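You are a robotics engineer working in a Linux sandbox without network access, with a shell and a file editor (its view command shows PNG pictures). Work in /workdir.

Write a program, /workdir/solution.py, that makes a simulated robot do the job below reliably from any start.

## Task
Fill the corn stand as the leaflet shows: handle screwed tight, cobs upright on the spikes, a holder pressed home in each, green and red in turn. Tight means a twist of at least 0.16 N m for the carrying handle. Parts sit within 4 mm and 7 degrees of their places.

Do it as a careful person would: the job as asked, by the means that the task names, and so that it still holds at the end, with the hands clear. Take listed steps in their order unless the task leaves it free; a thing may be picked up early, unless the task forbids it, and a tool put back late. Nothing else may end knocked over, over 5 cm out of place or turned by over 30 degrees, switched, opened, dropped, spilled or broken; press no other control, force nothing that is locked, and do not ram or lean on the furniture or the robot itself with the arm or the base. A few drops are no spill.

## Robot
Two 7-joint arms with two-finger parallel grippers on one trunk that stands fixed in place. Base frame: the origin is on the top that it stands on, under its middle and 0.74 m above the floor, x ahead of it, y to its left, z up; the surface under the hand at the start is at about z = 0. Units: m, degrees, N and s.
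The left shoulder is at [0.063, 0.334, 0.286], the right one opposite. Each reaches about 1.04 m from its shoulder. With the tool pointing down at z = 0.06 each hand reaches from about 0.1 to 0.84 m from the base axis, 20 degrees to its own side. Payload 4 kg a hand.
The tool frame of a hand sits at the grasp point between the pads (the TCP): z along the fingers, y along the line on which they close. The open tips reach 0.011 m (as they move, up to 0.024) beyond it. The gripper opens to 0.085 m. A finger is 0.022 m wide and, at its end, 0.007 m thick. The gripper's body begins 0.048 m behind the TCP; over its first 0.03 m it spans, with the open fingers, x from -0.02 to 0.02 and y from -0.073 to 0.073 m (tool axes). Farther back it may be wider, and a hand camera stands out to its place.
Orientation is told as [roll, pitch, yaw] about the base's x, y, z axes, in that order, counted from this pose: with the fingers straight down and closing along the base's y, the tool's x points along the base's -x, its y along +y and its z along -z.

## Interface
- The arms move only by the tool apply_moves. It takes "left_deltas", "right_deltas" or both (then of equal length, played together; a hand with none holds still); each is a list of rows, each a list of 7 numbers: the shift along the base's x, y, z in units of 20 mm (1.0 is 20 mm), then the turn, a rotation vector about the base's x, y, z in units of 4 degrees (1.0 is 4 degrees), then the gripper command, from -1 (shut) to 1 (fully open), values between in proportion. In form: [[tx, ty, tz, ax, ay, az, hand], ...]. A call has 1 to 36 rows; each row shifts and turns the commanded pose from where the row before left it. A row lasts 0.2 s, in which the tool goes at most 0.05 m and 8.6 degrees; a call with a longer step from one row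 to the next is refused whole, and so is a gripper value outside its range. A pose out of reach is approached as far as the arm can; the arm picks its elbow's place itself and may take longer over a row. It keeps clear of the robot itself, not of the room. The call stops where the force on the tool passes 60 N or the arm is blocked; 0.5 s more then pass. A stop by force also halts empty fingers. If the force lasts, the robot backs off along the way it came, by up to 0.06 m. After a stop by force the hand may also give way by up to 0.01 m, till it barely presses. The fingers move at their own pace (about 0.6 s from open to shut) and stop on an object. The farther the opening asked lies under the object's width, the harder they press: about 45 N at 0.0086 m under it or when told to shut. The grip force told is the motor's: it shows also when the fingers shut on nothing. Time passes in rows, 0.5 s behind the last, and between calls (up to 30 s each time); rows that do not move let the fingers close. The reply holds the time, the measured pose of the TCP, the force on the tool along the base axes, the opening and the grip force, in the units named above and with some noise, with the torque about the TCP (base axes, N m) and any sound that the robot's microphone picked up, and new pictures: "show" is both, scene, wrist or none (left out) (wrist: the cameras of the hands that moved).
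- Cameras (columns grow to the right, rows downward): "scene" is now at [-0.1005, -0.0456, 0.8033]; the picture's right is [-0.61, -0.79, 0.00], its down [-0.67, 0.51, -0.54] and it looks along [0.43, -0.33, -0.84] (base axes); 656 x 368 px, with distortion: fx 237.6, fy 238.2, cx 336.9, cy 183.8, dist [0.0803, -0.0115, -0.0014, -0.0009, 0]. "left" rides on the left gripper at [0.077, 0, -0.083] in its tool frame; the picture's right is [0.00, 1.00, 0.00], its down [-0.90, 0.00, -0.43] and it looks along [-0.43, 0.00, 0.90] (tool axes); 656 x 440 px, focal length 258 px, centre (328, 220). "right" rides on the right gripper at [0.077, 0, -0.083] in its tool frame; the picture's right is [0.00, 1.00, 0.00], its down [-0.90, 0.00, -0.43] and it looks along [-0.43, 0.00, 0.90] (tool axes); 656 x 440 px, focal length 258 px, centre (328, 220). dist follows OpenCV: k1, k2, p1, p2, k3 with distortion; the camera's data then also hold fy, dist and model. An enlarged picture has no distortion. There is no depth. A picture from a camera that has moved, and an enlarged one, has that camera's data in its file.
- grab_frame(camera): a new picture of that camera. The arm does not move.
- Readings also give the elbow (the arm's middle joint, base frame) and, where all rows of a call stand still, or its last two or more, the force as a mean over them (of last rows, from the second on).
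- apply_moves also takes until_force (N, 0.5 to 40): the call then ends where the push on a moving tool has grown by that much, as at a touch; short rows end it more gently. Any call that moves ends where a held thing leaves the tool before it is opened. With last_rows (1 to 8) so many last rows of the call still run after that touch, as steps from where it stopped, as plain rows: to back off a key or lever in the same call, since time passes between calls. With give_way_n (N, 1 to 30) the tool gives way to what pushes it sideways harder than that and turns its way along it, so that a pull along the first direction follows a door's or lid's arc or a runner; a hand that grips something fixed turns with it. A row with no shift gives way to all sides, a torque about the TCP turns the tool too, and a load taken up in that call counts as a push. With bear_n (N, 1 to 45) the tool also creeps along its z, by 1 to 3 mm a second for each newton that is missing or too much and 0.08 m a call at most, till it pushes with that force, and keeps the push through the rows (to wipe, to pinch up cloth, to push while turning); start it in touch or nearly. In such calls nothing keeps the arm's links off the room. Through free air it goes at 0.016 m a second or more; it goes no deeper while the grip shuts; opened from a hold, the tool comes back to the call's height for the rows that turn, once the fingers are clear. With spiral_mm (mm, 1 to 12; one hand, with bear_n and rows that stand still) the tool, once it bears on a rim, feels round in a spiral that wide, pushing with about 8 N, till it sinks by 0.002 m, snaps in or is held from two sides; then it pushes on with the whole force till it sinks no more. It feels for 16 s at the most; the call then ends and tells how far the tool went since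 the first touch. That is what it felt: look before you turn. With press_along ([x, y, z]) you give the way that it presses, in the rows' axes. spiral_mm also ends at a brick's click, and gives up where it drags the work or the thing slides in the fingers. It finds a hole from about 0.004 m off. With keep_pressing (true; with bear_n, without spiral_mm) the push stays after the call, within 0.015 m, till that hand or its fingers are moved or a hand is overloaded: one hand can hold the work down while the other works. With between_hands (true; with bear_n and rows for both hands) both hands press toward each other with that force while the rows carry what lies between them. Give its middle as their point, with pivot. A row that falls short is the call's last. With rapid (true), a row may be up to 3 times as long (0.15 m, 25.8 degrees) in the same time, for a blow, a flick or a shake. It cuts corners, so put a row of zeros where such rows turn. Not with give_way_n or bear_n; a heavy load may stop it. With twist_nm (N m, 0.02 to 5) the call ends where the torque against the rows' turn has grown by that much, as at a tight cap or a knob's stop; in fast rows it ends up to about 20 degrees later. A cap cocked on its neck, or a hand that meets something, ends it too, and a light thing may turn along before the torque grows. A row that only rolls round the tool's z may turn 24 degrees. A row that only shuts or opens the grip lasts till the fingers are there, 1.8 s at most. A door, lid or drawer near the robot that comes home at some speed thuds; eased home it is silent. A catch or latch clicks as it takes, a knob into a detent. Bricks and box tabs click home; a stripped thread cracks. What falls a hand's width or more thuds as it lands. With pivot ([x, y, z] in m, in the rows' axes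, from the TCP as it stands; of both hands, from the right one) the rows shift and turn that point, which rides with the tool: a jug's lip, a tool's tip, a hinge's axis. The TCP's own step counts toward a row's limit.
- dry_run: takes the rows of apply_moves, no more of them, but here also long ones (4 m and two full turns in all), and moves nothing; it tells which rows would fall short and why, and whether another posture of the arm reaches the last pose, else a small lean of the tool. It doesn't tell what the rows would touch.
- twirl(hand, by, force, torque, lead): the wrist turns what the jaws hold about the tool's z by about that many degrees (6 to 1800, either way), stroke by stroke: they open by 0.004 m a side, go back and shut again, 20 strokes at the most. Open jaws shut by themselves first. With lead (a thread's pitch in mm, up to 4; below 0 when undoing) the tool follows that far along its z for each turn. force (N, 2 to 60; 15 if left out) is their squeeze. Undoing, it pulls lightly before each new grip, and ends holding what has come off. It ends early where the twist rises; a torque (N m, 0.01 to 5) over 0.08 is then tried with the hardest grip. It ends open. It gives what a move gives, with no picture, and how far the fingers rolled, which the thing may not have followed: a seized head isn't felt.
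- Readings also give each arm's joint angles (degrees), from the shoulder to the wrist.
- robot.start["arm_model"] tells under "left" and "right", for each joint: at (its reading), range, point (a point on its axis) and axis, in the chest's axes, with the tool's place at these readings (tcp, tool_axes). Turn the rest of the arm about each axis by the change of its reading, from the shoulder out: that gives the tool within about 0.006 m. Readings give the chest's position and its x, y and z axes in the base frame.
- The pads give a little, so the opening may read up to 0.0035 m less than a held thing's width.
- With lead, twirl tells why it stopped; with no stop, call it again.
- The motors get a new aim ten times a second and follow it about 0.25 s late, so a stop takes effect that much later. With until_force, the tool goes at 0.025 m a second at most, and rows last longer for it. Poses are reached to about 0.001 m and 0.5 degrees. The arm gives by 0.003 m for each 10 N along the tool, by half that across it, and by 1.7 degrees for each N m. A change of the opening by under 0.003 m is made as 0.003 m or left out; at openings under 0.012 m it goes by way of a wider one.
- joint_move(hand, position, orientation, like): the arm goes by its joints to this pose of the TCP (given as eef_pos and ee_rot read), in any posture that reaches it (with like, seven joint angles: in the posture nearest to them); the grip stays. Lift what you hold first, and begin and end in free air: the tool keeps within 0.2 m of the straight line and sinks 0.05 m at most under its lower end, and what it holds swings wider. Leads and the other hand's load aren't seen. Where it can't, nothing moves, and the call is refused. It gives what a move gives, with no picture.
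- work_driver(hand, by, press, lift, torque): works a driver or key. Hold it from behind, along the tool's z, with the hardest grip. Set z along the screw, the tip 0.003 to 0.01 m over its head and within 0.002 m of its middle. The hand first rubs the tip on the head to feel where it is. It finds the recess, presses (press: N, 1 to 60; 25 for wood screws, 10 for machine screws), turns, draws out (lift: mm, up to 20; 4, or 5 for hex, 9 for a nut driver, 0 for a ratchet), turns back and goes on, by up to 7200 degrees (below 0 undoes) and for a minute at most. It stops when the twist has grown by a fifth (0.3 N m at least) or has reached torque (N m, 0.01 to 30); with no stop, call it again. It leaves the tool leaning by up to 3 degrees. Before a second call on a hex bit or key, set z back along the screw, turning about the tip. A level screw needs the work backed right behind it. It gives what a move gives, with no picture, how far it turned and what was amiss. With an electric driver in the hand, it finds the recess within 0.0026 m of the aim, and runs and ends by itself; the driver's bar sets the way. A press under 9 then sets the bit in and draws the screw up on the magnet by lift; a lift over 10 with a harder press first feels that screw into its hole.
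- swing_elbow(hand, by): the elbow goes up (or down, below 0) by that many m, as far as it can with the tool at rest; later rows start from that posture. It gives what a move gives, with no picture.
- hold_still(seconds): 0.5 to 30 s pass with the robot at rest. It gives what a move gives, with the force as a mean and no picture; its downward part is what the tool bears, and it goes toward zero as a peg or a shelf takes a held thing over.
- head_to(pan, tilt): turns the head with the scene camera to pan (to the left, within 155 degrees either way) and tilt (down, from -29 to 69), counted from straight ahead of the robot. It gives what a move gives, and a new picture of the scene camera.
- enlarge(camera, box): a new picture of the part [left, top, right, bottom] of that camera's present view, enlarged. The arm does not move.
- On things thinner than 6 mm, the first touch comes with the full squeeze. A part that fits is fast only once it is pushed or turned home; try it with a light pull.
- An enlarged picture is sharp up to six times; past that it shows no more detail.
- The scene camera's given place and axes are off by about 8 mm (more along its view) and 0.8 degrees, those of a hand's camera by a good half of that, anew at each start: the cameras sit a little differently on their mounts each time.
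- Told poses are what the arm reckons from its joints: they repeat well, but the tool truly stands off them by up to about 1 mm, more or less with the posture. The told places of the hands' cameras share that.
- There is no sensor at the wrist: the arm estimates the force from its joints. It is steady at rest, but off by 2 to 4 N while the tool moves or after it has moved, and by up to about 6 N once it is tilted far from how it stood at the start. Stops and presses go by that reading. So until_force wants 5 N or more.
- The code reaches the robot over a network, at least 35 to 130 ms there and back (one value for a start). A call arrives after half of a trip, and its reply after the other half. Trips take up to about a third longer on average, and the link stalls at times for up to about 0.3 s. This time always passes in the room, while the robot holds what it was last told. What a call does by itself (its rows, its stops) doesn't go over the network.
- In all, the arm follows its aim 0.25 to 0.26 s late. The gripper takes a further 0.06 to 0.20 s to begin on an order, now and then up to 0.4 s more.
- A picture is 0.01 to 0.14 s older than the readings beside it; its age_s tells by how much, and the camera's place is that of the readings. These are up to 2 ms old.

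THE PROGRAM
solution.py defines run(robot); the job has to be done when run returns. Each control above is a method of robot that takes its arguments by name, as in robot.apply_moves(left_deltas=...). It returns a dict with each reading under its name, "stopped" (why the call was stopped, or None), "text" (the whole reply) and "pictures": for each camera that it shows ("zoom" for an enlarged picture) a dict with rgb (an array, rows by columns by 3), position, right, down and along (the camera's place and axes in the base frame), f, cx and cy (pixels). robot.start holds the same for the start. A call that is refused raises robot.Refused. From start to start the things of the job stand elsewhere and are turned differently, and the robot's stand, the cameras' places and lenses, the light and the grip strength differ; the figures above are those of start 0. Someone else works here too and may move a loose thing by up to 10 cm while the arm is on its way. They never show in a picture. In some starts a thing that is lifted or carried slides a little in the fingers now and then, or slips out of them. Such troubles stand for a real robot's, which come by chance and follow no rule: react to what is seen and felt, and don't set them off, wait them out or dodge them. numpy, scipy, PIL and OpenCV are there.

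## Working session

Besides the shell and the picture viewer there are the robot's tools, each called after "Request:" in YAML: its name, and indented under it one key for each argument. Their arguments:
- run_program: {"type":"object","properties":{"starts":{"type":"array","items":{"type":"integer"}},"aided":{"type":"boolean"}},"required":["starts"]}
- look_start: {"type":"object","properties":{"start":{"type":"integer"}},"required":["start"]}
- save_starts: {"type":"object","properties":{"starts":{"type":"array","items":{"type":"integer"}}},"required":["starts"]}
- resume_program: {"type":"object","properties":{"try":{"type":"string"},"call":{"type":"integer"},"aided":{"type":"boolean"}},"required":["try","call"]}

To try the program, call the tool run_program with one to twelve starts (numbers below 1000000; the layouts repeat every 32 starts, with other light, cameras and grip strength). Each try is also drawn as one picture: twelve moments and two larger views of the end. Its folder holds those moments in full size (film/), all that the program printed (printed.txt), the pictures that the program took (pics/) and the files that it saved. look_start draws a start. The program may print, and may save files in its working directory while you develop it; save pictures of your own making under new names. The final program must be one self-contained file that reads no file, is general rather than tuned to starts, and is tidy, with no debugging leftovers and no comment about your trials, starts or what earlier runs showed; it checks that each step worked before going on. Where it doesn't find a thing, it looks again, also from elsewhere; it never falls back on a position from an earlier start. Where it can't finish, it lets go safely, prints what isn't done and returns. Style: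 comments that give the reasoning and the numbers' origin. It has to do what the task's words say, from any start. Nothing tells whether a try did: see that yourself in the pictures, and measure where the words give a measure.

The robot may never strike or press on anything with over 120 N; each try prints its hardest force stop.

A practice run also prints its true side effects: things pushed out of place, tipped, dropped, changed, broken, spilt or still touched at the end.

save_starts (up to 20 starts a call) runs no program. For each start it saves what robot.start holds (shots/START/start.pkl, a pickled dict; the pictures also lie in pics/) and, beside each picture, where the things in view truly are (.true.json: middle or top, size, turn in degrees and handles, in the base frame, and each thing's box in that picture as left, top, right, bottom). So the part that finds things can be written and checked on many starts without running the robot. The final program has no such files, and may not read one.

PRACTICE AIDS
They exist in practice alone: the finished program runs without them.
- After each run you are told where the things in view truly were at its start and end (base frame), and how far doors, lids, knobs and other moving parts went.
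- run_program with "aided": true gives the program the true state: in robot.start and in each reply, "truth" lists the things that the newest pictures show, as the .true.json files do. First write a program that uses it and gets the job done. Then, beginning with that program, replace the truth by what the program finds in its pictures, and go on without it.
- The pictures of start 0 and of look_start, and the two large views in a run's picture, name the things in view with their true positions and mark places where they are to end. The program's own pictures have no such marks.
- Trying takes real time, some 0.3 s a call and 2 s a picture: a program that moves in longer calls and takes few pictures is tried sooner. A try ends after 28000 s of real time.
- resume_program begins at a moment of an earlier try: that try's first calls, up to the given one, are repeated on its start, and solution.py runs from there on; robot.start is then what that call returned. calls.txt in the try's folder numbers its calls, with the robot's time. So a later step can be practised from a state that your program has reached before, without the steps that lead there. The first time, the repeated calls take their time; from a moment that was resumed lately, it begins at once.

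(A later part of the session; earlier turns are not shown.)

```bash
cd /workdir && cat src/b_arm.py src/c_camera.py
```

```text
# ---------------------------------------------------------------------------------------------
# The hand and the arm
# ---------------------------------------------------------------------------------------------
FULLY_OPEN = 0.085
PAD_HALF = 0.011
CAMERA_AT = np.array([0.077, 0.0, -0.083])      # nominal, in the tool frame


def tip_reach(opening):
    """How far the tips reach past the TCP: they ride on 57.5 mm links, 11 mm when fully open."""
    return np.sqrt(0.0575 ** 2 - (opening / 2 - 0.0055) ** 2) - 0.033


def hand_solids(opening):
    """The hand as convex solids in the tool frame, measured in side views of the other hand.

    Each solid lies between two rectangles, given as (x from, x to, y from, y to, z).
    """
    gap, tip = opening / 2, tip_reach(opening)

    def box(x0, x1, y0, y1, z0, z1):
        return (x0, x1, y0, y1, z0), (x0, x1, y0, y1, z1)

    finger = [
        box(-PAD_HALF, PAD_HALF, gap, gap + 0.007, tip, tip - 0.038),
        box(-PAD_HALF, PAD_HALF, gap + 0.002, gap + 0.0135, tip - 0.005, tip - 0.040),
        box(-0.0145, 0.0145, gap + 0.001, gap + 0.032, tip - 0.040, tip - 0.058),
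        ((-0.02, 0.02, gap + 0.001, gap + 0.015, tip - 0.044), (-0.02, 0.02, 0.006, 0.02, -0.08)),
        ((-0.016, 0.016, gap + 0.015, gap + 0.034, tip - 0.044),
         (-0.018, 0.018, 0.048, 0.066 + gap / 6, -0.065)),
        box(-0.018, 0.018, 0.040, 0.066 + gap / 6, -0.065, -0.092),
    ]
    mirrored = [tuple((x0, x1, -y1, -y0, z) for x0, x1, y0, y1, z in solid) for solid in finger]
    return finger + mirrored + [
        ((-0.02, 0.02, -0.022, 0.022, -0.047), (-0.02, 0.02, -0.048, 0.048, -0.080)),  # palm
        box(-0.056, -0.030, -0.020, 0.020, -0.077, -0.117),     # box on the back of the hand
        box(0.062, 0.099, -0.015, 0.015, -0.079, -0.116),       # camera
        box(0.035, 0.081, -0.047, 0.047, -0.137, -0.161),       # ledge over the camera
    ]


def solid_points(solid, spacing):
    """Points on the surface of one of the hand's solids."""
    near, far = np.array(solid)
    sizes = near[1] - near[0], near[3] - near[2], near[4] - far[4]
    steps = [np.linspace(0, 1, int(np.ceil(size / spacing)) + 1) for size in sizes]
    grid = np.array(list(itertools.product(*steps)))
    u, v, w = grid[((grid == 0) | (grid == 1)).any(axis=1)].T
    x0, x1, y0, y1, z = (near + w[:, None] * (far - near)).T
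    return np.stack([x0 + u * (x1 - x0), y0 + v * (y1 - y0), z], axis=1)


@lru_cache(maxsize=None)
def hand_points(opening_mm):
    """The hand's surface, sampled closely enough that no part or spike fits between the points."""
    solids = [solid_points(solid, 0.012) for solid in hand_solids(opening_mm / 1000)]
    barrel = [(0.039, -back) for back in np.arange(0.095, 0.25, 0.02)]
    return np.vstack(solids + [rings(barrel, np.zeros(3), UP, 16).reshape(-1, 3)])


class Kinematics:
    """The right arm with its elbow straight up: a turret, two links and a ball wrist.

    The joints' sideways offsets cancel to about 1 mm, which is ample for choosing postures.
    """

    def __init__(self, start):
        model = start["arm_model"]["right"]
        points, axes = np.array(model["point"]), np.array(model["axis"])
        self.shoulder = at_height(points[0], points[1][2]) + start["chest position"]
        self.upper = abs((points[3] - points[1]) @ axes[2])
        self.fore = abs((points[5] - points[3]) @ axes[4])
        self.hand = abs((model["tcp"] - points[5]) @ axes[6])
        # Keep off the stops: the arm's own choice of elbow differs by a few degrees.
        margin = np.array([10.0, 5.0, 0.0, 3.0, 10.0, 5.0, 10.0])
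        self.low, self.high = np.transpose(model["range"]) + [margin, -margin]
        self.low[3] = 20.0      # a straighter elbow follows a line badly

    def forward(self, q):
        """The tool's pose, the elbow and the wrist at these joint angles."""
        upper = turn(UP, q[0]) @ turn(EY, q[1])
        fore = upper @ turn(UP, -q[2]) @ turn(EY, q[3])
        tool = fore @ turn(UP, -q[4]) @ turn(EY, q[5]) @ turn(UP, 180.0 - q[6])
        elbow = self.shoulder + self.upper * upper[:, 2]
        wrist = elbow + self.fore * fore[:, 2]
        return make_pose(tool, wrist + self.hand * tool[:, 2]), elbow, wrist

    def track(self, start, goal):
        """Points that the TCP passes while the joints turn evenly from one posture to another."""
        return np.array([self.forward(q)[0][:3, 3] for q in np.linspace(start, goal, 9)])

    def postures(self, pose):
        """The joint angles that reach a pose: at most two, with the wrist bent either way."""
        wrist = pose[:3, 3] - self.hand * pose[:3, 2] - self.shoulder
        cos = (wrist @ wrist - self.upper ** 2 - self.fore ** 2) / (2 * self.upper * self.fore)
        if abs(cos) >= 1:
            return []
        bend = np.arccos(cos)
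        inner = np.arctan2(self.fore * np.sin(bend), self.upper + self.fore * cos)
        pan = bearing(wrist)
        lift, bend = np.degrees([np.arctan2(norm(wrist[:2]), wrist[2]) - inner, bend])
        rest = (turn(UP, pan) @ turn(EY, lift + bend)).T @ pose[:3, :3]
        roll, pitch = -bearing(rest[:, 2]), angle_between(rest[:, 2], UP)
        spin = bearing(rest[2])
        both = wrap(np.array([[pan, lift, 0.0, bend, roll, pitch, spin],
                              [pan, lift, 0.0, bend, roll + 180, -pitch, spin + 180]]))
        return [q for q in both if np.all((q >= self.low) & (q <= self.high))]

    def continued(self, q, pose):
        """The posture in which a short straight move from q to the pose ends, or None."""
        for other in self.postures(pose):
            if np.abs(other - q).max() < 50:
                return other
        return None


class Arm:
    """Motion commands for one hand. It keeps the commanded pose, since rows add to that."""

    def __init__(self, robot, side):
        self.robot, self.side = robot, side
        self.reading = robot.start
        self.aim = self.pose
        self.jaws = self.opening
        self.snapped = False    # whether a push fit was heard to go home

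    @property
    def pose(self):
        angles = Rotation.from_euler("xyz", self.reading[self.side + "_ee_rot"], degrees=True)
        return make_pose(angles.as_matrix() @ TOOL_DOWN, self.reading[self.side + "_eef_pos"])

    @property
    def joints(self):
        return np.array(self.reading[self.side + "_joint angles"])

    @property
    def opening(self):
        return self.reading[self.side + "_opening"]

    @property
    def force(self):
        return np.array(self.reading[self.side + "_ft_force"])

    def rows(self, shift, spin, count, **options):
        """Play equal rows that make up a shift and a turn; gives why they stopped, if they did."""
        grip = np.clip(2 * self.jaws / FULLY_OPEN - 1, -1, 1)
        row = [float(v) for v in (*(shift / count / 0.02), *(spin / count / 4), grip)]
        self.reading = self.robot.apply_moves(**{self.side + "_deltas": [row] * count}, **options)
        self.snapped |= "snap" in self.reading["text"]
        return self.reading["stopped"]

    def line(self, goal, step=0.03, **options):
        """Go straight to a pose, by step a row; gives why the arm stopped short, if it did."""
        shift, spin = difference(self.aim, goal)
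        count = int(np.clip(np.ceil(max(norm(shift) / step, norm(spin) / 8.0)), 1, 36))
        stopped = self.rows(shift, spin, count, **options)
        if not stopped:
            self.aim = goal
        elif "row's line" in stopped:
            way = unit(shift)
            self.aim = shifted(goal, way * (difference(goal, self.pose)[0] @ way))
        else:
            self.aim = self.pose
        return stopped

    def grip(self, opening):
        self.jaws = opening
        self.rows(np.zeros(3), np.zeros(3), 1)

    def swing(self, goal, posture):
        """Go to a pose by the joints; gives why the arm stopped short, if it did."""
        # A hair's turn keeps a level tool off the pole of the roll, pitch, yaw angles.
        angles = Rotation.from_matrix(goal[:3, :3] @ turn(EY, 1e-3) @ TOOL_DOWN)
        self.reading = self.robot.joint_move(
            hand=self.side, position=goal[:3, 3].tolist(),
            orientation=angles.as_euler("xyz", degrees=True).tolist(), like=posture.tolist())
        self.aim = self.pose if self.reading["stopped"] else goal
        return self.reading["stopped"]


# ---------------------------------------------------------------------------------------------
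# Pictures
# ---------------------------------------------------------------------------------------------
CELL = 0.003        # the top within the arm's reach, as a grid of points
GROUND = np.moveaxis(np.mgrid[-0.1:0.9:CELL, -1.3:0.45:CELL, 0:1], 0, -1)[:, :, 0]


def ramp(values, zero_at, one_at):
    return np.clip((values - zero_at) / (one_at - zero_at), 0, 1)


def sample(image, pixels):
    """The image between its pixels, not-a-number outside it; pixels is (rows, columns, 2)."""
    return cv2.remap(image, pixels.astype(np.float32), None, cv2.INTER_LINEAR,
                     borderValue=(np.nan,) * 3)


def paint(canvas, outlines, value=1):
    """Fill the hull of each two outlines in a row: the silhouette of the body they bound."""
    for pair in zip(outlines, outlines[1:]):
        corners = np.clip(np.vstack(pair), -1e4, 1e4).round().astype(np.int32)
        cv2.fillConvexPoly(canvas, cv2.convexHull(corners), value)
    return canvas


class Camera:
    """What is learnt about the hand camera at each start."""

    def __init__(self):
        self.mount = np.eye(4)      # from its told pose to its true one
        self.gains = np.ones(3)     # these undo its colour cast

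    def balance(self, views):
        """Set the gains by the bare top, which fills most of the views round the arm's base."""
        logs = np.log([sample(view.raw, view.project(GROUND[20:230:3, 130:330:3])) for view in views])
        cast = np.nanmedian((logs - logs[..., 1:2]).reshape(-1, 3), axis=0)
        self.gains = np.exp([0.19, 0.0, -0.29] - cast)      # its wood, beside white paper
        for view in views:
            view.forget()


class View:
    """A picture of the hand camera, with the tool's pose and opening at that time."""

    def __init__(self, camera, picture, tool, opening):
        self.camera, self.tool, self.opening = camera, tool, opening
        # The offset keeps the grain of black areas out of the colour ratios.
        self.raw = cv2.GaussianBlur(np.float32(picture["rgb"]), (0, 0), 0.6) + 8
        self.size = self.raw.shape[:2]
        self.focal = picture["f"]
        self.centre = np.array([picture["cx"], picture["cy"]]) - 0.5    # in array indices
        axes = np.transpose([picture["right"], picture["down"], picture["along"]])
        self.told = make_pose(Rotation.from_matrix(axes).as_matrix(), picture["position"])

    @property
    def pose(self):
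        return self.told @ self.camera.mount

    @property
    def eye(self):
        return self.pose[:3, 3]

    def project(self, points):
        local = (points - self.eye) @ self.pose[:3, :3]
        return self.centre + self.focal * local[..., :2] / np.maximum(local[..., 2:], 0.005)

    def rays(self, pixels):
        flat = (np.asarray(pixels) - self.centre) / self.focal
        return unit(flat @ self.pose[:3, :2].T + self.pose[:3, 2])

    def on_level(self, pixels, z):
        rays = self.rays(pixels)
        return self.eye + rays * ((z - self.eye[2]) / np.minimum(rays[..., 2:], -1e-3))

    def scale(self, point):
        """Pixels to the metre at a point."""
        return self.focal / np.maximum((point - self.eye) @ self.pose[:3, 2], 0.02)

    def mask(self, surfaces, grow):
        """The pixels within so many pixels of the silhouettes of these surfaces."""
        canvas = np.ones(self.size, np.uint8)
        for surface in surfaces:
            paint(canvas, self.project(surface), 0)
        return cv2.distanceTransform(canvas, cv2.DIST_L2, 3) <= grow

    @cached_property
    def colour(self):
        """The picture without its colour cast, not-a-number where the hand is in the way."""
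        solids = [transform(self.tool, solid_points(solid, 1.0)).reshape(2, -1, 3)
                  for solid in hand_solids(self.opening)[:13]]
        # Till its mount is known, the camera may see the fingers 5 degrees off.
        slack = 0.09 if np.array_equal(self.camera.mount, np.eye(4)) else 0.004
        colour = self.raw * np.float32(self.camera.gains)
        colour[self.mask(solids, slack * self.focal)] = np.nan
        return colour

    @cached_property
    def looks(self):
        """How much each pixel looks like each thing, 0 to 1.

        Hue and saturation are: table 33 and 0.4, block and knob 36 and 0.65, kernels 45 and
        0.7, core 45 and 0.35, paper and walls under 0.25. Glare changes the hue little.
        """
        red, green, blue = np.moveaxis(self.colour, 2, 0)
        saturation = 1 - blue / red
        hue = 60 * (green - blue) / np.maximum(red - blue, 1)
        hue = np.where(self.raw[..., 0] > 245, np.minimum(hue, 50), hue)    # red burns out first
        timber = ramp(hue, 22, 28) * ramp(hue, 43, 39) * ramp(saturation, 0.22, 0.32)
        light = green / np.median(np.append(green[timber > 0.5], 120))
        chroma = light * (red - blue) / green
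        corn = ramp(hue, 38, 43) * ramp(hue, 62, 54) * ramp(saturation, 0.12, 0.3)
        looks = {
            "red": ramp((red - green - np.abs(green - blue)) / (red + green), 0.05, 0.33),
            "green": ramp((green - np.maximum(red, blue)) / (red + green), -0.03, 0.22),
            "cob": corn * ramp(chroma, 0.15, 0.35),
            "timber": timber,
            "pale": ramp(saturation, 0.75, 0.15),
            "dark": -np.log(light),
            "stand": ramp(np.log(light), 0.2, -1.2) * ramp(saturation, 0.75, 0.35),
            "tray": ramp(saturation, 0.08, -0.1) * ramp(light, 0.4, 0.6),
            "block": timber * ramp(saturation, 0.35, 0.8) * ramp(hue, 27, 31) * ramp(light, 0.1, 0.4),
            "leaflet": ramp(saturation, 0.45, 0.1) * ramp(light, 0.4, 1.4),
            # The steel shaft mirrors what is round it, so the handle is known by contrast alone.
            "handle": np.log(self.colour) / 0.25,
        }
        return {kind: np.float32(image) for kind, image in looks.items()}

    def forget(self):
        """Drop what was worked out with the camera's earlier data."""
        for name in ("colour", "looks"):
            vars(self).pop(name, None)


def outline(view, surface, count=72):
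    """Evenly spaced points on a surface's silhouette, and its outward normals in the picture."""
    pixels = view.project(surface)
    origin, zoom = pixels.min(axis=(0, 1)), 400 / np.ptp(pixels, axis=(0, 1)).max()
    canvas = paint(np.zeros((401, 401), np.uint8), (pixels - origin) * zoom)
    contour = cv2.findContours(canvas, cv2.RETR_EXTERNAL, cv2.CHAIN_APPROX_NONE)[0][0][:, 0]
    picks = np.linspace(0, len(contour), count, endpoint=False).astype(int)
    along = (np.roll(contour, -5, axis=0) - np.roll(contour, 5, axis=0))[picks]
    edge = contour[picks] / zoom + origin
    nearest = norm(edge[:, None] - pixels.reshape(-1, 2)).argmin(axis=1)
    ranges = norm(surface.reshape(-1, 3)[nearest] - view.eye)
    return view.eye + ranges[:, None] * view.rays(edge), unit(along[:, ::-1] * [-1.0, 1.0])


def edges(view, thing):
    """The edges to look for, as (look, surface, the step in that look that is usual there)."""
    def circle(radius, centre, axis):
        return rings([(radius, 0.0)] * 2, centre, axis, 72)

    if thing.kind == "stand":
        inside = circle(RIM_INSIDE, thing.middle + FORMS["stand"].height * UP, UP)
        return [("dark", thing.surface(), 0.8), ("dark", inside, 0.8)]
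    if thing.kind == "cob" and thing.axis @ unit(view.eye - thing.top) > 0.45:
        return [("cob", thing.surface(), 0.8),
                ("pale", circle(CORE_RADIUS, thing.top, thing.axis), 0.25),
                ("dark", circle(0.0022, thing.top - 0.004 * thing.axis, thing.axis), 0.4)]
    if thing.kind == "handle" and norm(view.eye - thing.top) < 0.13:
        # In the fingers, the knob would outweigh the foot, whose side mirrors the plate under it.
        return [("handle", thing.surface()[1:3], 0.8), ("handle", thing.surface()[4:], 0.8)]
    return [(thing.kind, thing.surface(), 0.8)]


def contrast(view, thing, motions, reach):
    """How well the edges match after each small motion (shift, spin about the middle).

    The picture is compared at reach inside and outside the edges. Hidden edges do not count,
    as long as a third shows. One strong edge can't make up for a missing one.
    """
    total = np.zeros(len(motions))
    if np.isnan(sample(view.raw, view.project(thing.middle)[None, None])).all():
        return total
    marks = edges(view, thing)
    for look, surface, usual in marks:
        points, normals = outline(view, surface)
        flow = motions[:, None, :3] + np.cross(motions[:, None, 3:], points - thing.middle)
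        pixels = view.project(points + flow)
        across = normals * max(reach * view.scale(thing.middle), 1.5)
        step = sample(view.looks[look], pixels - across) - sample(view.looks[look], pixels + across)
        if step.ndim == 3:
            step = np.tanh(norm(step))
        shown = np.maximum(np.isfinite(step).sum(axis=1), len(points) / 3)
        total += np.tanh(np.nansum(step, axis=1) / shown / usual) / len(marks)
    return total


def fit(views, thing, span, shifts=(EX, EY), spins=(), finest=0.0001, pivot=None):
    """Slide and turn a thing by up to span till its edges match the views best, coarse to fine."""
    lever = thing.middle - (thing.middle if pivot is None else pivot)
    size = norm(thing.surface() - thing.middle + lever).max()
    basis = [(*shift, 0, 0, 0) for shift in shifts]
    basis += [(*np.cross(spin, lever) / size, *spin / size) for spin in spins]
    grid = np.array(list(itertools.product(range(-3, 4), repeat=len(basis))))
    step = span / 3
    while True:
        motions = step * grid @ basis
        scores = np.mean([contrast(view, thing, motions, max(step, 0.0005)) for view in views], 0)
        # Of motions that match equally well, take the smallest.
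        best = np.argmax(scores - 0.0005 * norm(grid))
        motion = turn_about(thing.middle, cv2.Rodrigues(motions[best, 3:])[0], motions[best, :3])
        thing = replace(thing.moved(motion), match=scores[best])
        step /= 2
        if step < finest:
            return thing


def best_fit(views, guesses, span, **freedom):
    """Fit all guesses roughly and the best few of them finely."""
    def refined(thing, span, finest):
        spins = () if getattr(thing, "upright", thing.kind == "stand") else (UP,)
        return fit(views, thing, span, spins=spins, finest=finest, **freedom)

    rough = sorted((refined(guess, span, span / 7) for guess in guesses), key=lambda t: -t.match)
    return max((refined(thing, span / 3, 0.0001) for thing in rough[:3]), key=lambda t: t.match)


def mosaic(views, look, points):
    """The median of a look over the views that show each point of a grid."""
    layers = np.sort([sample(view.looks[look], view.project(points)) for view in views], axis=0)
    shown = np.isfinite(layers).sum(axis=0, keepdims=True)
    middle = np.take_along_axis(layers, np.concatenate([(shown - 1) // 2, shown // 2]), axis=0)
    return np.nan_to_num(middle.mean(axis=0))
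```

```bash
cd /workdir && cat src/d_room.py
```

```text
# ---------------------------------------------------------------------------------------------
# What stands where
# ---------------------------------------------------------------------------------------------
# The least match by which a thing counts as seen: about half of what the real one gives.
LEAST_MATCH = {"handle": 0.45, "cob": 0.38, "green": 0.45, "red": 0.45,
               "stand": 0.15, "tray": 0.15, "block": 0.06}


def blur(image, width):
    return cv2.GaussianBlur(image, (0, 0), width / CELL)


def peaks(image, least):
    """The ground points at which an image of the ground has a peak, the highest first."""
    found = (image == cv2.dilate(image, np.ones((11, 11)))) & (image > least)
    return GROUND[found][np.argsort(-image[found])]


def seen(thing):
    return thing.match > LEAST_MATCH[thing.kind]


class Room:
    """The map. A seat on the stand is named (kind of part, number of the spike)."""

    def __init__(self, shoulder):
        # The robot's own columns, with the berth that the arm gives them: two arms and the head.
        self.columns = [prism(shoulder, 0.34, 0.06), prism(shoulder * [1, -1, 1], 0.8, 0.1),
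                        prism((-0.08, 0.0), 0.9, 0.08)]
        self.shoulder = shoulder
        self.scenery = list(self.columns)
        self.bare = None        # how far round each point of the ground there is nothing but wood
        self.slabs = {}
        self.loose = []
        self.filled = []

    @property
    def stand(self):
        return self.slabs["stand"]

    def seated(self, seat):
        """The part as it is to end in a seat."""
        kind, spike = seat
        if kind == "handle":
            return Part(kind, at_height(self.stand.middle, THREAD_END), UP)
        foot = transform(self.stand.pose, SPIKE_RING * heading(45.0 * spike))
        return Part(kind, at_height(foot, PLATE_TOP + (kind != "cob") * COB_HEIGHT), UP)

    def floor(self, point):
        return max([FORMS[kind].floor for kind, slab in self.slabs.items() if slab.covers(point)],
                   default=0.0)

    def obstacles(self, part=None, filled=None):
        """All but this part as prisms, with these seats filled (or those that are by now)."""
        # A rim is of no account for a part that lies well inside it.
        prisms = [slab.prism(FORMS[kind].floor if part and slab.covers(part.middle) else None)
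                  for kind, slab in self.slabs.items()]
        if "stand" in self.slabs:
            prisms += [prism(self.seated(("cob", k)).foot, SPIKE_TOP, 0.005) for k in range(8)]
            prisms += [self.seated(seat).prism() for seat in filled or self.filled]
        prisms += [other.prism() for other in self.loose if other is not part]
        return np.array(self.scenery + prisms)

    def showing(self, views, point):
        """The views in which neither the hand nor the scenery hides a point."""
        def shows(view):
            if np.isnan(sample(view.colour, view.project(point)[None, None])).any():
                return False
            return prism_distance(self.scenery, np.linspace(point, view.eye, 60)).min() > -0.012
        return [view for view in views if shows(view)]

    def map_scenery(self, views):
        """Find the walls ahead and on the right, where the wood ends, and the leaflets."""
        self.bare = CELL * ndimage.distance_transform_edt(mosaic(views, "timber", GROUND) > 0.2)
        x, y, _ = GROUND[(self.bare > 0.04) & (GROUND[..., 0] > 0.15)].T
        ahead, right = x[y < 0].max(initial=0) + 0.03, y.min(initial=0) - 0.03
        # The leaflet's foot is a long edge across the top, with the paper on its far side.
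        form = FORMS["leaflet"]
        width = 2 * form.half[1]
        strip = cv2.blur(mosaic(views, "leaflet", GROUND), (round(width / CELL), 15))
        guesses = [Slab("leaflet", make_pose(np.eye(3), foot))
                   for foot in peaks(np.roll(strip, -8, axis=0) - np.roll(strip, 8, axis=0), 0.1)
                   if 0.3 < foot[0] < ahead - 0.1 and right + width / 2 < foot[1] < -width / 2]
        leaflet = best_fit(views, needed(guesses[:10], "leaflet"), 0.06)
        back = leaflet.middle + 0.2 * leaflet.pose[:3, 0]
        # Another job's leaflet stands in line with it, where the wood to its left ends.
        left = y[np.abs(x - leaflet.middle[0] - 0.08) < CELL].max(initial=right) + 0.03
        self.scenery = [
            *self.columns,
            prism((ahead + 1, 0.0), 2.0, half=(1.0, 3.0)),
            prism((0.0, right - 1), 2.0, half=(3.0, 1.0)),
            prism(back, form.height + 0.02, 0.005, (0.2, width / 2), bearing(leaflet.pose[:3, 0]),
                  form.slant),
            prism((back[0], left + 1), form.height + 0.02, 0.0, (0.2, 1.0), 0.0, form.slant)]

    def place_slab(self, views, kind):
        """Search all the top that the arm works on for the stand, the tray or the block."""
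        look = mosaic(views, kind, GROUND + FORMS[kind].height * UP)
        patches = (blur(look, 0.05) - 0.7 * blur(look, 0.12)) * (norm(GROUND - self.shoulder) < 0.8)
        spots = [spot for spot in peaks(patches, 0.02) if self.showing(views, spot)][:3]
        rotations = [turn(UP, yaw) for yaw in range(0, 180, 30)]
        if kind == "stand":     # its round rim tells no turn
            rotations = [self.stand.pose[:3, :3] if kind in self.slabs else np.eye(3)]
        fits = [best_fit(self.showing(views, spot),
                         [Slab(kind, make_pose(rotation, spot)) for rotation in rotations], 0.04)
                for spot in spots]
        self.slabs[kind] = max(needed(list(filter(seen, fits)), kind), key=lambda slab: slab.match)

    def map_furniture(self, views):
        self.map_scenery(views)
        for kind in ("stand", "tray", "block"):
            self.place_slab(views, kind)
        # Shadows blur the block's outline. Its holes tell its place, and which way round it is.
        block, steps = self.slabs["block"], np.arange(-0.008, 0.008, 0.0005)
        poses = [block.pose @ make_pose(turn(UP, side + yaw), (x, y, 0.0))
                 for side, yaw, x, y in itertools.product((0, 180), (-1, 0, 1), steps, steps)]
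        darkness = mosaic(self.showing(views, block.middle) or views, "dark",
                          np.array([transform(pose, BLOCK_HOLES) for pose in poses]))
        block.pose = poses[np.argmax(darkness.sum(axis=1))]

    def map_parts(self, views, seats):
        """Find the loose parts for those of these seats that are still empty."""
        self.loose = []
        for kind in SHAPES:
            count = sum(seat[0] == kind and seat not in self.filled for seat in seats)
            found = self.handle_on_peg(views) if count and kind == "handle" else []
            # Most likely, a holder lies and the others stand.
            for upright in (False,) if kind in COLOURS else (True, False):
                if len(found) < count:
                    found += self.find_parts(views, kind, [upright], found)
            self.loose += found[:count]

    def handle_on_peg(self, views):
        """A list of the handle if it stands on the block, else an empty one."""
        guess = Part("handle", transform(self.slabs["block"].pose, BLOCK_PEG), UP)
        handle = fit(self.showing(views, guess.foot) or views, guess, 0.004)
        return [handle] * int(handle.match > 0.65)

    def free_spots(self):
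        """Bare places on the top, the roomiest at a handy reach first."""
        spots = GROUND[::8, ::8].reshape(-1, 3)
        space = np.minimum(footprint_distance(self.obstacles(), spots).min(axis=0),
                           self.bare[::8, ::8].ravel())
        # The floor behind the arms and a board beyond the tray are of wood too.
        space[spots[:, 0] < self.shoulder[0] + 0.03] = 0
        space[spots[:, 1] > max(slab.middle[1] for slab in self.slabs.values()) + 0.1] = 0
        reach = norm((spots - self.shoulder)[:, :2])
        order = np.argsort(ramp(space, 0.1, 0.0) + 2 * np.abs(reach - 0.42))
        return [spots[k] for k in order if space[k] > 0.04]

    def topmost(self):
        """For each spike, the kind of thing that tops it."""
        return {**dict.fromkeys(range(8), "spike"),
                **{spike: kind for kind, spike in self.filled if kind != "handle"}}

    def align_stand(self, view, stand):
        """Turn the stand till its spikes, or what tops them, agree with a view."""
        angles = np.arange(0.0, 360.0, 0.25)
        ring = transform(stand.pose, SPIKE_RING * heading(angles))[None]

        def trace(kind):
            if kind == "spike":
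                band = ring + unit(ring - stand.middle) * np.arange(-4, 5)[:, None, None] * 0.0005
                return np.tanh(3 * glint(view, band + SPIKE_TOP * UP).max(axis=0))
            part = resting(kind, stand.middle, self.seated((kind, 0)).foot[2])
            return contrast(view, part, np.pad(ring[0] - stand.middle, ((0, 0), (0, 3))), 0.002)

        kinds = self.topmost()
        traces = {kind: trace(kind) for kind in set(kinds.values())}
        score = sum(np.roll(traces[kinds[spike]], -spike * len(angles) // 8) for spike in kinds)
        # Of turns that look alike, the smallest keeps the spikes' numbers.
        best = np.argmax(score - np.abs(wrap(angles)) / 45)
        return replace(stand, pose=stand.pose @ make_pose(turn(UP, angles[best]), np.zeros(3)))

    def landmarks(self, view):
        """Where the spikes, or what tops them, are mapped and where they show: (count, 2, 3)."""
        pairs = []
        for spike, kind in self.topmost().items():
            if kind == "spike":
                tip = at_height(self.seated(("cob", spike)).foot, SPIKE_TOP)
                pairs += [(tip, point) for point in spike_tip(view, tip)]
            else:
                part = self.seated((kind, spike))
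                found = fit([view], part, 0.006)
                pairs += [(part.foot, found.foot)] * int(seen(found))
        return np.reshape(pairs, (-1, 2, 3))

    def measure_stand(self, view):
        """Map the stand by a view from above: roughly by its rim, then by its landmarks.

        Gives whether most of these then agree.
        """
        before = self.stand
        self.slabs["stand"] = self.align_stand(view, fit([view], before, 0.012))
        mapped, shown = np.moveaxis(self.landmarks(view), 1, 0)

        def motion(x):
            return turn_about(self.stand.middle, turn(UP, x[2]), [x[0], x[1], 0.0])

        if len(mapped) >= 5:
            x = least_squares(lambda x: (transform(motion(x), mapped) - shown).ravel() / 0.0005,
                              np.zeros(3), loss="soft_l1", x_scale="jac").x
            if np.sum(norm(transform(motion(x), mapped) - shown) < 0.002) >= 5:
                self.slabs["stand"] = self.stand.moved(motion(x))
                return True
        self.slabs["stand"] = before
        return False

    def offset_in(self, view, seat):
        """How far off its seat a view from above shows the part; infinite if the seat is empty."""
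        wanted = self.seated(seat)
        found = fit([view], wanted, 0.006)
        # A part matches by over 0.6 here, the edges of its neighbours alone by under 0.5.
        return norm(found.foot - wanted.foot) if found.match > 0.55 else np.inf

    def hints(self, view, kind, upright):
        """Pixels that may show such a part, and how far over its floor that spot is."""
        height = BELLY[kind] if upright else SHAPES[kind][0][0]
        if kind == "cob" and upright:
            height = COB_HEIGHT
        pixels = view.project(GROUND + height * UP)

        def look(name, width):
            return blur(np.nan_to_num(sample(view.looks[name], pixels)), width)

        if kind == "handle":
            spots = peaks(look("pale", 0.03) - look("pale", 0.009), 0.12)
        elif kind == "cob" and upright:
            spots = peaks((look("pale", 0.006) - look("pale", 0.011)) * look("cob", 0.01) ** 2, 0.01)
        else:
            spots = peaks(look(kind, 0.7 * SHAPES[kind][0][0]), 0.3)
        return view.project(spots + height * UP), height

    def find_parts(self, views, kind, attitudes=(True, False), besides=()):
        """The parts of a kind that aren't on the map, upright or lying, the best match first."""
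        known = [*map(self.seated, self.filled), *self.loose, *besides]
        found = []
        for upright, view in itertools.product(attitudes, views):
            pixels, height = self.hints(view, kind, upright)
            for pixel in pixels:
                taken = view.mask([part.surface() for part in (*known, *found)], 3)
                if sample(np.float32(taken), pixel[None, None]).item() != 0:
                    continue
                guesses = self.guesses(view, pixel, kind, height, upright)
                spot = guesses[0].foot + BELLY[kind] * guesses[0].axis
                showing = self.showing(views, spot)
                if view not in showing:
                    continue
                part = best_fit(showing, guesses, 0.012)
                if seen(part) and all(norm(part.middle - other.middle) > 1.4 * part.radius
                                      for other in (*known, *found)):
                    found.append(part)
        return sorted(found, key=lambda part: -part.match)

    def guesses(self, view, pixel, kind, height, upright):
        """The ways in which a part may rest where a pixel shows it."""
        floor = self.floor(view.on_level(pixel, height + 0.012))
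        spot = view.on_level(pixel, height + floor)
        if upright:
            return [resting(kind, spot, floor)]
        directions = {"handle": range(0, 360, 15), "cob": range(0, 360, 30)}
        guesses = [resting(kind, spot, floor, d) for d in directions.get(kind, range(0, 360, 45))]
        # A holder can also stand, with its pin in one of the block's holes.
        top = FORMS["block"].floor
        spot = view.on_level(pixel, top + BELLY[kind])
        if kind in COLOURS and self.floor(spot) == top:
            guesses.append(resting(kind, spot, top))
        return guesses


def glint(view, points):
    """How much each point of a grid shines out of its surroundings, as a spike's flat tip does."""
    size = 0.0008 * view.scale(points.mean(axis=(0, 1)))
    near, wide = (cv2.GaussianBlur(view.colour[..., 1], (0, 0), k * size) for k in (0.8, 2.0))
    return np.nan_to_num(sample(np.log(near / wide), view.project(points)))


def spike_tip(view, near):
    """A list of the spike's tip that shows within 5 mm of a point, empty if none does."""
    points = near + np.moveaxis(np.mgrid[-50:51, -50:51, 0:1], 0, -1)[:, :, 0] * 0.0001
    shine = glint(view, points)
    if shine.max() < 0.1:
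        return []
    weights = np.maximum(shine - 0.7 * shine.max(), 0)
    return [np.average(points.reshape(-1, 3), axis=0, weights=weights.ravel())]


def calibrate(views, stand):
    """Find the camera's mount, with the stand's place, from where several views show the spikes.

    Gives the mount, the stand and the typical miss that is left (m).
    """
    tips = SPIKE_RING * heading(np.arange(8) * 45.0) + SPIKE_TOP * UP
    hub = FORMS["stand"].height * UP
    sightings = []
    for view in views:
        # The rim takes up most of a view's error, which leaves each tip close to its place.
        local = fit([view], stand, 0.03, shifts=(EX, EY, UP))
        found = [(transform(local.pose, hub), hub)] * int(seen(local))
        for tip in tips if view.scale(stand.middle) > 1000 else ():
            found += [(point, tip) for point in spike_tip(view, transform(local.pose, tip))]
        sightings += [(view.told, unit(point - view.eye) @ view.pose[:3, :3], target)
                      for point, target in found]
    if len(sightings) < 24:
        raise Trouble("the spikes don't show")
    told, rays, targets = map(np.array, zip(*sightings))

    def unpack(x):
        return (make_pose(cv2.Rodrigues(x[3:6])[0], x[:3]),
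                stand.pose @ make_pose(turn(UP, x[8]), [x[6], x[7], 0.0]))

    def misses(x):
        mount, pose = unpack(x)
        eyes = told @ mount
        return np.cross(transform(pose, targets) - eyes[:, :3, 3],
                        np.einsum("nij,nj->ni", eyes[:, :3, :3], rays))

    # A sighting is good to 0.4 pixels; the mount is said to be off by some 5 mm (more along the
    # view) and half a degree.
    error = 0.0015 * norm(told[:, :3, 3] - stand.middle)[:, None]
    spread = np.array([0.005, 0.005, 0.01, 0.008, 0.008, 0.008])
    x = least_squares(lambda x: np.append(misses(x) / error, x[:6] / spread), np.zeros(9),
                      loss="soft_l1", x_scale="jac").x
    mount, pose = unpack(x)
    return mount, replace(stand, pose=pose), np.median(norm(misses(x)))
```

```bash
cd /workdir && cat src/e_plan.py; cat dev/rl.py
```

```text
# ---------------------------------------------------------------------------------------------
# Planning
# ---------------------------------------------------------------------------------------------
RISE = 0.09         # the hand comes and goes straight from this high: a cob then clears the others
SKIM = 0.001        # the least height of a fingertip over the floor; poses are good to 1 mm
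WIDTH = {"handle": 0.0314, "cob": 0.042, "green": 0.0156, "red": 0.0156}

# A pose in which the hand works, with its opening, how much it is disliked, and the joint angles
# at RISE over it.
Stop = namedtuple("Stop", "pose opening cost posture", defaults=[None])
DETOUR = 2.0        # putting a part down on the way costs as much as a gap of 4 mm round the hand
HANGING = np.array([0.0, 8.0, 0.0, 92.0, 0.0, 80.0, 0.0])       # the tool down, 0.34 m up
TUCKED = (-14.0, 0.0, 132.0)    # the wrist high and close in, with room to bend over the other way


def cost_of(stop):
    return stop.cost if stop else np.inf


def pinch(rotation, point, width, inset, edge=0.0):
    """The pose that has a point between the pads: inset behind the tips, edge along the tool's x."""
    return make_pose(rotation, point - rotation @ [edge, 0.0, tip_reach(width) - inset])


def over_floor(pose, floor, width, opening):
    """The pose, raised till the fingertips clear the floor all the way from open to shut."""
    corners = np.array([(x, side * (gap / 2 + 0.007), tip_reach(gap)) for x in (-PAD_HALF, PAD_HALF)
                        for side in (-1, 1) for gap in (width, opening)])
    return shifted(pose, max(floor + SKIM - transform(pose, corners)[:, 2].min(), 0.0) * UP)


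def lying_grasp(part, rotation, opening):
    """The pose that takes a lying part across its body."""
    width = WIDTH[part.kind]
    if part.kind in COLOURS:
        # A corner of the pads goes 7 mm past the axis, and their edge stays 7 mm from the foot:
        # pads that caught the wider flange would let the holder swivel.
        along = rotation[:, 2] @ part.axis
        down = unit(rotation[:, 2] - along * part.axis)
        square = rotation[:, 2] @ down
        corner = 0.007 + (2 * PAD_HALF * square if along < 0 else 0.0137 * along / square)
        pose = pinch(rotation, part.foot + corner * part.axis + 0.007 * down, width, 0.0,
                     np.sign(rotation[:, 0] @ down) * PAD_HALF)
    else:
        height = 0.05 if part.kind == "cob" else BELLY["handle"]
        pose = pinch(rotation, part.foot + height * part.axis, width, 0.012)
    return over_floor(pose, part.foot[2] - part.shape[0][0], width, opening)


def seating_grasps(part):
    """The grasps from which a part can be set down upright."""
    width = WIDTH[part.kind]
    opening = width + 0.016
    if not part.upright:
        # What the hand does not lean here, it must lean at the seat; a third here suits both.
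        return [Stop(lying_grasp(part, leaning(bearing(part.axis), -lean), opening), opening,
                     abs(lean - 33) / 12) for lean in range(10, 51, 5)]
    # The pads cover the part's top end. Only a hand straight over the handle can screw it in.
    height, inset, leans = {
        "handle": (BELLY["handle"], 0.019, [0]),
        "cob": (0.053, 0.015, [0, 20, -20, 35, 50, 65]),
    }.get(part.kind, (0.023, 0.011, [0, 20, 40]))
    point = part.foot + height * part.axis
    return [Stop(pinch(leaning(side, lean), point, width, inset), opening, abs(lean - 5) / 20)
            for lean in leans for side in range(0, 360, 15)]


def shifting_grasps(part):
    """The grasps that are only good for laying a lying part down elsewhere.

    Wedged against something, it may leave room for the fingers only aslant or end to end.
    """
    def spanning(side, lean, edge, least):
        rotation = leaning(direction + side, lean)
        centre = (part.nose + part.top) / 2 if least > width else part.middle
        across = (points - centre) @ rotation[:, 1]
        opening = min(np.ptp(across) + 0.008, FULLY_OPEN)
        pose = pinch(rotation, centre + rotation[:, 1] * (across.max() + across.min()) / 2, least,
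                     0.015, edge)
        return over_floor(pose, part.foot[2] - part.shape[0][0], least, opening), opening

    width, direction = WIDTH[part.kind], bearing(part.axis)
    points = np.vstack([*part.surface(), part.nose])
    grasps, opening = [], 2 * part.radius + 0.007
    for side, lean, roll in itertools.product((0, 180), range(-45, 46, 15), (-10, 0, 10)):
        rotation = turn(heading(direction), roll) @ leaning(direction + side, lean)
        grasps.append(Stop(lying_grasp(part, rotation, opening), opening,
                           abs(lean) / 30 + abs(roll) / 5))
    if part.kind == "handle":       # it is longer than the hand opens
        return grasps
    length = norm(part.top - part.nose)
    for side, lean in itertools.product((0, 180), (0, -20, 20, -35, 35)):
        for skew in (-45, -30, -15, 15, 30, 45):
            grasps.append(Stop(*spanning(side + skew, lean, 0.0, width), 3 + abs(lean) / 15))
        for skew, edge in itertools.product(range(-20, 21, 5), np.arange(-3, 4) * 0.002):
            # How far from the middle of its pad the worse of the two ends meets it.
            off = abs(edge) + length / 2 * abs(np.sin(np.radians(skew)))
            if off < PAD_HALF and abs(lean) < 30:
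                grasps.append(Stop(*spanning(side + 90 + skew, lean, edge, length - 0.004),
                                   3 + abs(lean) / 10 + 3 * (off / PAD_HALF) ** 2))
    return grasps


def setting(held, foot, side):
    """The pose that has the held part upright at a place, with the camera toward a bearing."""
    rotation = leaning(side, np.degrees(np.arctan2(held.axis[0], -held.axis[2])))
    return make_pose(rotation, foot - rotation @ held.foot)


class Planner:
    """Chooses grasps, postures and ways that the arm reaches and that keep off the room."""

    def __init__(self, kinematics, room):
        self.kinematics, self.room = kinematics, room
        self.failures = 0       # of the step in hand; they make the choice stray from the best

    def clearance(self, obstacles, q, opening, held=None):
        """The least gap between the obstacles and the hand, what it holds and the forearm."""
        pose, elbow, wrist = self.kinematics.forward(q)
        spine = np.linspace(pose[:3, 3], wrist, 8)
        gap = prism_distance(obstacles, np.linspace(wrist, elbow, 6)).min() - 0.07
        local = hand_points(round(opening * 1000))
        if held:
            local = np.vstack([local, held.points()])
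            spine = np.vstack([spine, transform(pose, held.nose)])
        points = transform(pose, local)
        near = obstacles[prism_distance(obstacles, spine).min(axis=1) < 0.14]
        gaps = prism_distance(near, points).min(axis=0, initial=0.04)
        # The fingertips may skim the table. The rest needs a berth that grows with its distance
        # from them, as errors of angle do.
        distance = norm(local - 0.02 * UP)
        gaps = np.minimum(gaps, points[:, 2] + 0.01) - 0.04 * np.maximum(distance - 0.03, 0)
        return min(gap, gaps.min())

    def usable(self, stop, obstacles, rise=RISE):
        """The stop in each posture that reaches it from above, dearer if it is tight or cramped."""
        for q in self.kinematics.postures(stop.pose):
            above = self.kinematics.continued(q, shifted(stop.pose, rise * UP))
            # With the wrist nearly straight, the tool can't follow a line.
            if above is None or min(abs(q[5]), abs(above[5])) < 10 or q[5] * above[5] < 0:
                continue
            gap = min(self.clearance(obstacles, at, stop.opening) for at in (q, above))
            if gap > 0.0005:
                spare = np.min([(at - self.kinematics.low, self.kinematics.high - at)
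                                for at in (q, above)])
                cost = stop.cost + 6 * ramp(gap, 0.010, 0.0) ** 2 + ramp(spare, 10, 0)
                yield stop._replace(cost=cost, posture=above)

    def best(self, stops, joints):
        """The cheapest stop, counting the way to it, or None."""
        def price(stop):
            return (stop.cost + np.abs(stop.posture - joints).max() / 120
                    + max(self.failures - 1, 0) * chance.random())

        chance = np.random.default_rng(self.failures)
        return min(stops, key=price, default=None)

    def choose(self, stops, obstacles, joints, rise=RISE):
        """The best of these stops that is usable, or None."""
        ways = []
        for stop in sorted(stops, key=cost_of):
            if stop.cost < min(map(cost_of, ways), default=np.inf) + 2:
                ways += self.usable(stop, obstacles, rise)
        return self.best(ways, joints)

    def set_down(self, held, foot, joints, obstacles):
        """How to set a held part upright at a place and let go of it, or None."""
        stops = [Stop(setting(held, foot, side), WIDTH[held.kind] + 0.010, 0.0)
                 for side in range(0, 360, 10)]
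        return self.choose(stops, obstacles, joints)

    def take(self, part, foot, joints):
        """How to take a part so that it can be set upright at a place, or None."""
        obstacles = self.room.obstacles(part)
        endings, options = {}, []
        for grasp in seating_grasps(part):
            for stop in self.usable(grasp, obstacles):
                held = part.moved(np.linalg.inv(stop.pose))
                lean = round(held.axis[0], 2)
                if lean not in endings:
                    endings[lean] = self.set_down(held, foot, joints, obstacles)
                if endings[lean]:
                    options.append(stop._replace(cost=stop.cost + endings[lean].cost))
        return self.best(options, joints)

    def difficulty(self, seat, filled=None):
        """What it costs to fill a seat among the filled ones, with a part that lies quite free."""
        part = resting(seat[0], np.zeros(3), 0.0, 0.0 if seat[0] in COLOURS else None)
        obstacles, least = self.room.obstacles(None, filled), np.inf
        for cost, pose in sorted({g.cost: g.pose for g in seating_grasps(part)}.items()):
            if cost < least:
                stop = self.set_down(part.moved(np.linalg.inv(pose)), self.room.seated(seat).foot,
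                                     HANGING, obstacles)
                least = min(least, cost + cost_of(stop))
        return least

    def order(self, seats):
        """The order in which to fill seats: last is the one that its neighbours hinder least."""
        rest, order = list(seats), []
        while rest:
            order.insert(0, min(rest, key=lambda seat: self.difficulty(
                seat, [other for other in rest if other != seat] + self.room.filled)))
            rest.remove(order[0])
        return order

    def awkwardness(self, part, filled=None):
        """The cost of the best grasp from which a part could be seated."""
        return cost_of(self.choose(seating_grasps(part), self.room.obstacles(part, filled), HANGING))

    def shifting(self, part, joints, filled=None):
        """How to take a lying part in any way at all, or None."""
        return self.choose(shifting_grasps(part), self.room.obstacles(part, filled), joints)

    def hems_in(self, seat, part):
        """Whether filling a seat would make it hard to get at a lying part."""
        def effort(filled):
            direct = self.awkwardness(part, filled)
            if direct < DETOUR:
                return direct
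            return min(direct, DETOUR + cost_of(self.shifting(part, HANGING, filled)))

        if part.upright or norm(part.middle - self.room.seated(seat).foot) > 0.2:
            return False
        later = effort(self.room.filled + [seat])
        return later > 2 * DETOUR and later > effort(self.room.filled) + 0.5

    def lay_down(self, part, grasp, joints):
        """Where to lay a part, as it lay in this grasp, so that it is easy to seat; or None."""
        obstacles, options = self.room.obstacles(), []
        below = at_height(part.middle, part.foot[2] - part.shape[0][0])
        for spot, yaw in itertools.product(self.room.free_spots()[:12], range(0, 360, 30)):
            motion = turn_about(below, turn(UP, yaw), spot - below)
            stops = list(self.usable(grasp._replace(pose=motion @ grasp.pose, cost=0.0), obstacles))
            later = self.awkwardness(part.moved(motion), ALL_SEATS) if stops else np.inf
            options += [stop._replace(cost=stop.cost + 2 * later) for stop in stops if later < 3]
        return self.best(options, joints)

    def viewpoint(self, point, joints, held, sides=range(0, 360, 30), slant=0.0, distance=0.36):
        """Where to look down on a point, so that it shows well above the fingers, or None."""
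        stops = []
        for side, extra in itertools.product(sides, (0, 10, -10, 20, -20, 30)):
            rotation = leaning(side, slant + extra + 10)
            eye = point - distance * leaning(side, slant + extra)[:, 2]
            stops.append(Stop(make_pose(rotation, eye - rotation @ CAMERA_AT), FULLY_OPEN,
                              abs(extra) / 10))
        obstacles = self.room.obstacles()
        ways = [way for stop in stops for way in self.usable(stop, obstacles, 0.0)
                if self.clearance(obstacles, way.posture, FULLY_OPEN, held) > 0.015]
        return self.best(ways, joints)

    def route(self, start, goal, opening, held):
        """Postures that lead from one to the other clear of the room: direct, or by higher ones."""
        def raised(q, height):
            above = self.kinematics.continued(q, shifted(self.kinematics.forward(q)[0], height * UP))
            return [] if above is None else [above]

        def high(q):
            tucked = np.array([q[0], *TUCKED, *q[4:]])
            return [[top] for top in (*np.linspace(q, tucked, 5)[1:], (q[0], *HANGING[1:6], q[6]))]

        @lru_cache(maxsize=None)
        def effort(a, b):
            # Seconds at 20 degrees a second; a part is carried by a short and low way, too.
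            length = norm(np.diff(self.kinematics.track(a, b), axis=0)).sum()
            return 0.5 + np.abs(np.subtract(b, a)).max() / 20 + 20 * length * bool(held)

        @lru_cache(maxsize=None)
        def clear(a, b):
            path = np.linspace(a, b, int(np.abs(np.subtract(b, a)).max() / 3) + 2)
            return all(self.clearance(obstacles, q, opening, held) > berth for q in path)

        obstacles = self.room.obstacles()
        berth = min(0.02, *(self.clearance(obstacles, q, opening, held) - 0.003 for q in (start, goal)))
        leaving, arriving = ([[], raised(q, 0.07), raised(q, 0.15)]
                             + [raised(q, 0.07) + top for top in high(q)] for q in (start, goal))
        ways = [list(map(tuple, (start, *a, *b, *c[::-1], goal))) for a, b, c
                in itertools.product(leaving, [[], *high((start + goal) / 2)], arriving)]
        for way in sorted(ways, key=lambda way: sum(map(effort, way, way[1:]))):
            if all(map(clear, way, way[1:])):
                return [q for a, b in zip(way, way[1:]) for q in self.legs(np.array(a), np.array(b))]
        raise Trouble("no clear way for the arm")

    def legs(self, start, goal):
        """Halve a move by the joints till it neither bulges nor sags more than the robot allows."""
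        track = self.kinematics.track(start, goal)
        bulge = norm(track - np.linspace(track[0], track[-1], len(track))).max()
        if bulge < 0.12 and track[:, 2].min() > track[[0, -1], 2].min() - 0.025:
            return [goal]
        return self.legs(start, (start + goal) / 2) + self.legs((start + goal) / 2, goal)


from lib import *
NM={'handle':'carrying handle','cob':'corn cob','green':'green corn holder','red':'red corn holder','stand':'corn stand'}
def err(p,T):
    c=(p.top+p.nose)/2 if isinstance(p,Part) else p.middle
    return min((c-t['centre'] for t in T or [] if t['name']==NM[p.kind]),key=norm,default=np.full(3,np.nan))
def draw(v,things,z=1,col=(0,255,255),im=None):
    if im is None: im=cv2.resize(v.rgb,None,fx=z,fy=z,interpolation=cv2.INTER_CUBIC)
    for t in things:
        if (t.middle-v.eye)@v.pose[:3,2]<.03: continue
        for e in edges(v,t):
            p=(v.project(outline(v,e[1])[0])+.5)*z-.5
            for q in p: cv2.circle(im,tuple(np.clip(q*8,-9999,99999).round().astype(int).tolist()),10,col,-1,cv2.LINE_AA,3)
    return im
MOUNT={}
def recal(run):
    Z=list(rviews(run,['calibrate_camera'])); st=next(rviews(run,['inspect_stand'])).room.stand
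    MOUNT[run],st,res=calibrate(Z,st); print(run,'recal',MOUNT[run][:3,3]*1000,st.middle,res*1000)
def rviews(run,tags=None):
    d=glob.glob(f'/workdir/runs/{run}')[0]
    L=pickle.load(open(d+'/log.pkl','rb'))
    fs=[f for f in sorted(glob.glob(d+'/pics/*.png'),key=lambda f:int(f.split('/')[-1].split('_')[0])) if '/000_' not in f]
    for l,f in zip(L,fs[-len(L):]):
        if tags and l['tag'] not in tags: continue
        cam=Camera(); cam.mount,cam.gains=MOUNT.get(run,L[-1]['mount']),L[-1]['gains']
        v=view(f,l['opening'],cam); v.tool=l['tool']; v.tag=l['tag']; v.truth=l['truth']; v.log=l; v.file=f; v.run=d.split('/')[-1]
        R=Room(np.array([.06,-.33,.286])); R.scenery=l['scenery']; R.filled=l['filled']; R.slabs={k:Slab(k,p) for k,p in l['slabs'].items()}; R.loose=[Part(**p) for p in l['loose']]
        v.room=R; v.part=l['held'] and Part(**l['held']).moved(v.tool)
        yield v
def runs(pat): return [d.split('/')[-1] for d in sorted(glob.glob('/workdir/runs/'+pat))]
def central(v,things): return min(things,key=lambda p:norm(v.project(p.middle)-[328,220]))
```

```bash
cd /workdir && for s in 64 65 66 67 68 69 70 71 72; do echo == $s; cat runs/020_start$s/printed.txt | cut -c1-150; done; ls runs/020_start68 runs/020_start68/film; cat dev/lib.py
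```

```text
== 64
Done.
t 1300 cpu 121 pics 83
== 65
Trouble: the cob part slipped out of the fingers
Done.
t 1174 cpu 129 pics 86
== 66
Trouble: the hand met something on its way down
Done.
t 1196 cpu 127 pics 85
== 67
Trouble: the green part slipped out of the fingers
Trouble: the green part slipped out of the fingers
Trouble: found no green part
Trouble: found no green part
Trouble: the hand met something on its way down
Trouble: found no green part
Trouble: the hand met something on its way down
Trouble: found no green part
Trouble: the hand met something on its way down
Trouble: found no green part
Not done: giving up [('green', 2)]
t 1464 cpu 189 pics 150
== 68
Trouble: the cob part doesn't show in its seat
Trouble: the cob part doesn't show in its seat
Trouble: the cob part doesn't show in its seat
Trouble: the cob part doesn't show in its seat
Trouble: the cob part doesn't show in its seat
Trouble: the cob part doesn't show in its seat
Trouble: the cob part doesn't show in its seat
Trouble: the cob part doesn't show in its seat
Trouble: the cob part doesn't show in its seat
Trouble: the cob part doesn't show in its seat
Not done: giving up [('cob', 0), ('cob', 1), ('cob', 2), ('cob', 3), ('cob', 5), ('cob', 6), ('cob', 7), ('green', 0), ('red', 1), ('green', 2), ('red
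t 1130 cpu 200 pics 117
== 69
Done.
t 1338 cpu 109 pics 84
== 70
Trouble: the cob part slipped out of the fingers
Trouble: the cob part slipped out of the fingers
Done.
t 1419 cpu 195 pics 104
== 71
Trouble: the handle part doesn't go into its seat
Done.
t 1381 cpu 147 pics 99
== 72
Trouble: the cob part slipped out of the fingers
Trouble: the red part slipped out of the fingers
Done.
t 1375 cpu 148 pics 97
runs/020_start68:
calls.txt
film
film.png
jm.pkl
log.pkl
log.txt
pics
printed.txt
solution.py

runs/020_start68/film:
00_0s.png
01_24s.png
02_60s.png
03_100s.png
04_244s.png
05_306s.png
06_392s.png
07_498s.png
08_617s.png
09_762s.png
10_953s.png
11_1130s.png
import sys,glob,pickle,json,time; sys.path.insert(0,'/workdir/dev')
from ut import load,mont
import numpy as np
np.set_printoptions(precision=4,suppress=True,linewidth=170)
_src=''.join(open(f).read() for f in sorted(glob.glob('/workdir/src/*.py')))
open('/tmp/sol_all.py','w').write(_src); sys.path.insert(0,'/tmp')
from sol_all import *
_a=np.radians(25.46)
CAM=make_pose(np.array([[0,1,0],[-np.cos(_a),0,-np.sin(_a)],[-np.sin(_a),0,np.cos(_a)]]).T,[0.0772,0.0004,-0.0832])
def view(f,opening=0.085,cam=None):
    c=load(f); v=View(cam or Camera(),c,np.eye(4),opening); v.tool=v.told@np.linalg.inv(CAM); v.rgb=c['rgb']; return v
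SV=[0,1,3,4,5,8,11,12,13,17,19,30]
def survey(s,run='012'):
    cam=Camera()
    V=[view(f,cam=cam) for f in sorted(glob.glob(f'/workdir/runs/{run}_start{s}/pics/*_right.png'))[1:7]]
    G=np.dstack([*np.meshgrid(np.arange(-.05,.6,.01),np.arange(-.9,-.3,.01),indexing='ij')]); G=np.dstack([G,0*G[...,0]])
    L=np.log([sample(v.colour,v.project(G)) for v in V]).reshape(-1,3); w=np.nanmedian(L-L[:,1:2],0)
    cam.gains=np.exp([.19,0,-.29]-w)
    for v in V: v.forget()
    return V
def truth(s,run='012'):
    d=[]
    for T in pickle.load(open(f'/workdir/runs/{run}_start{s}/truth.pkl','rb')):
        for t in T or []:
            if not any(u['name']==t['name'] and norm(np.array(u.get('centre',u.get('top')))-t.get('centre',t.get('top')))<.005 for u in d): d.append(t)
    return d
```

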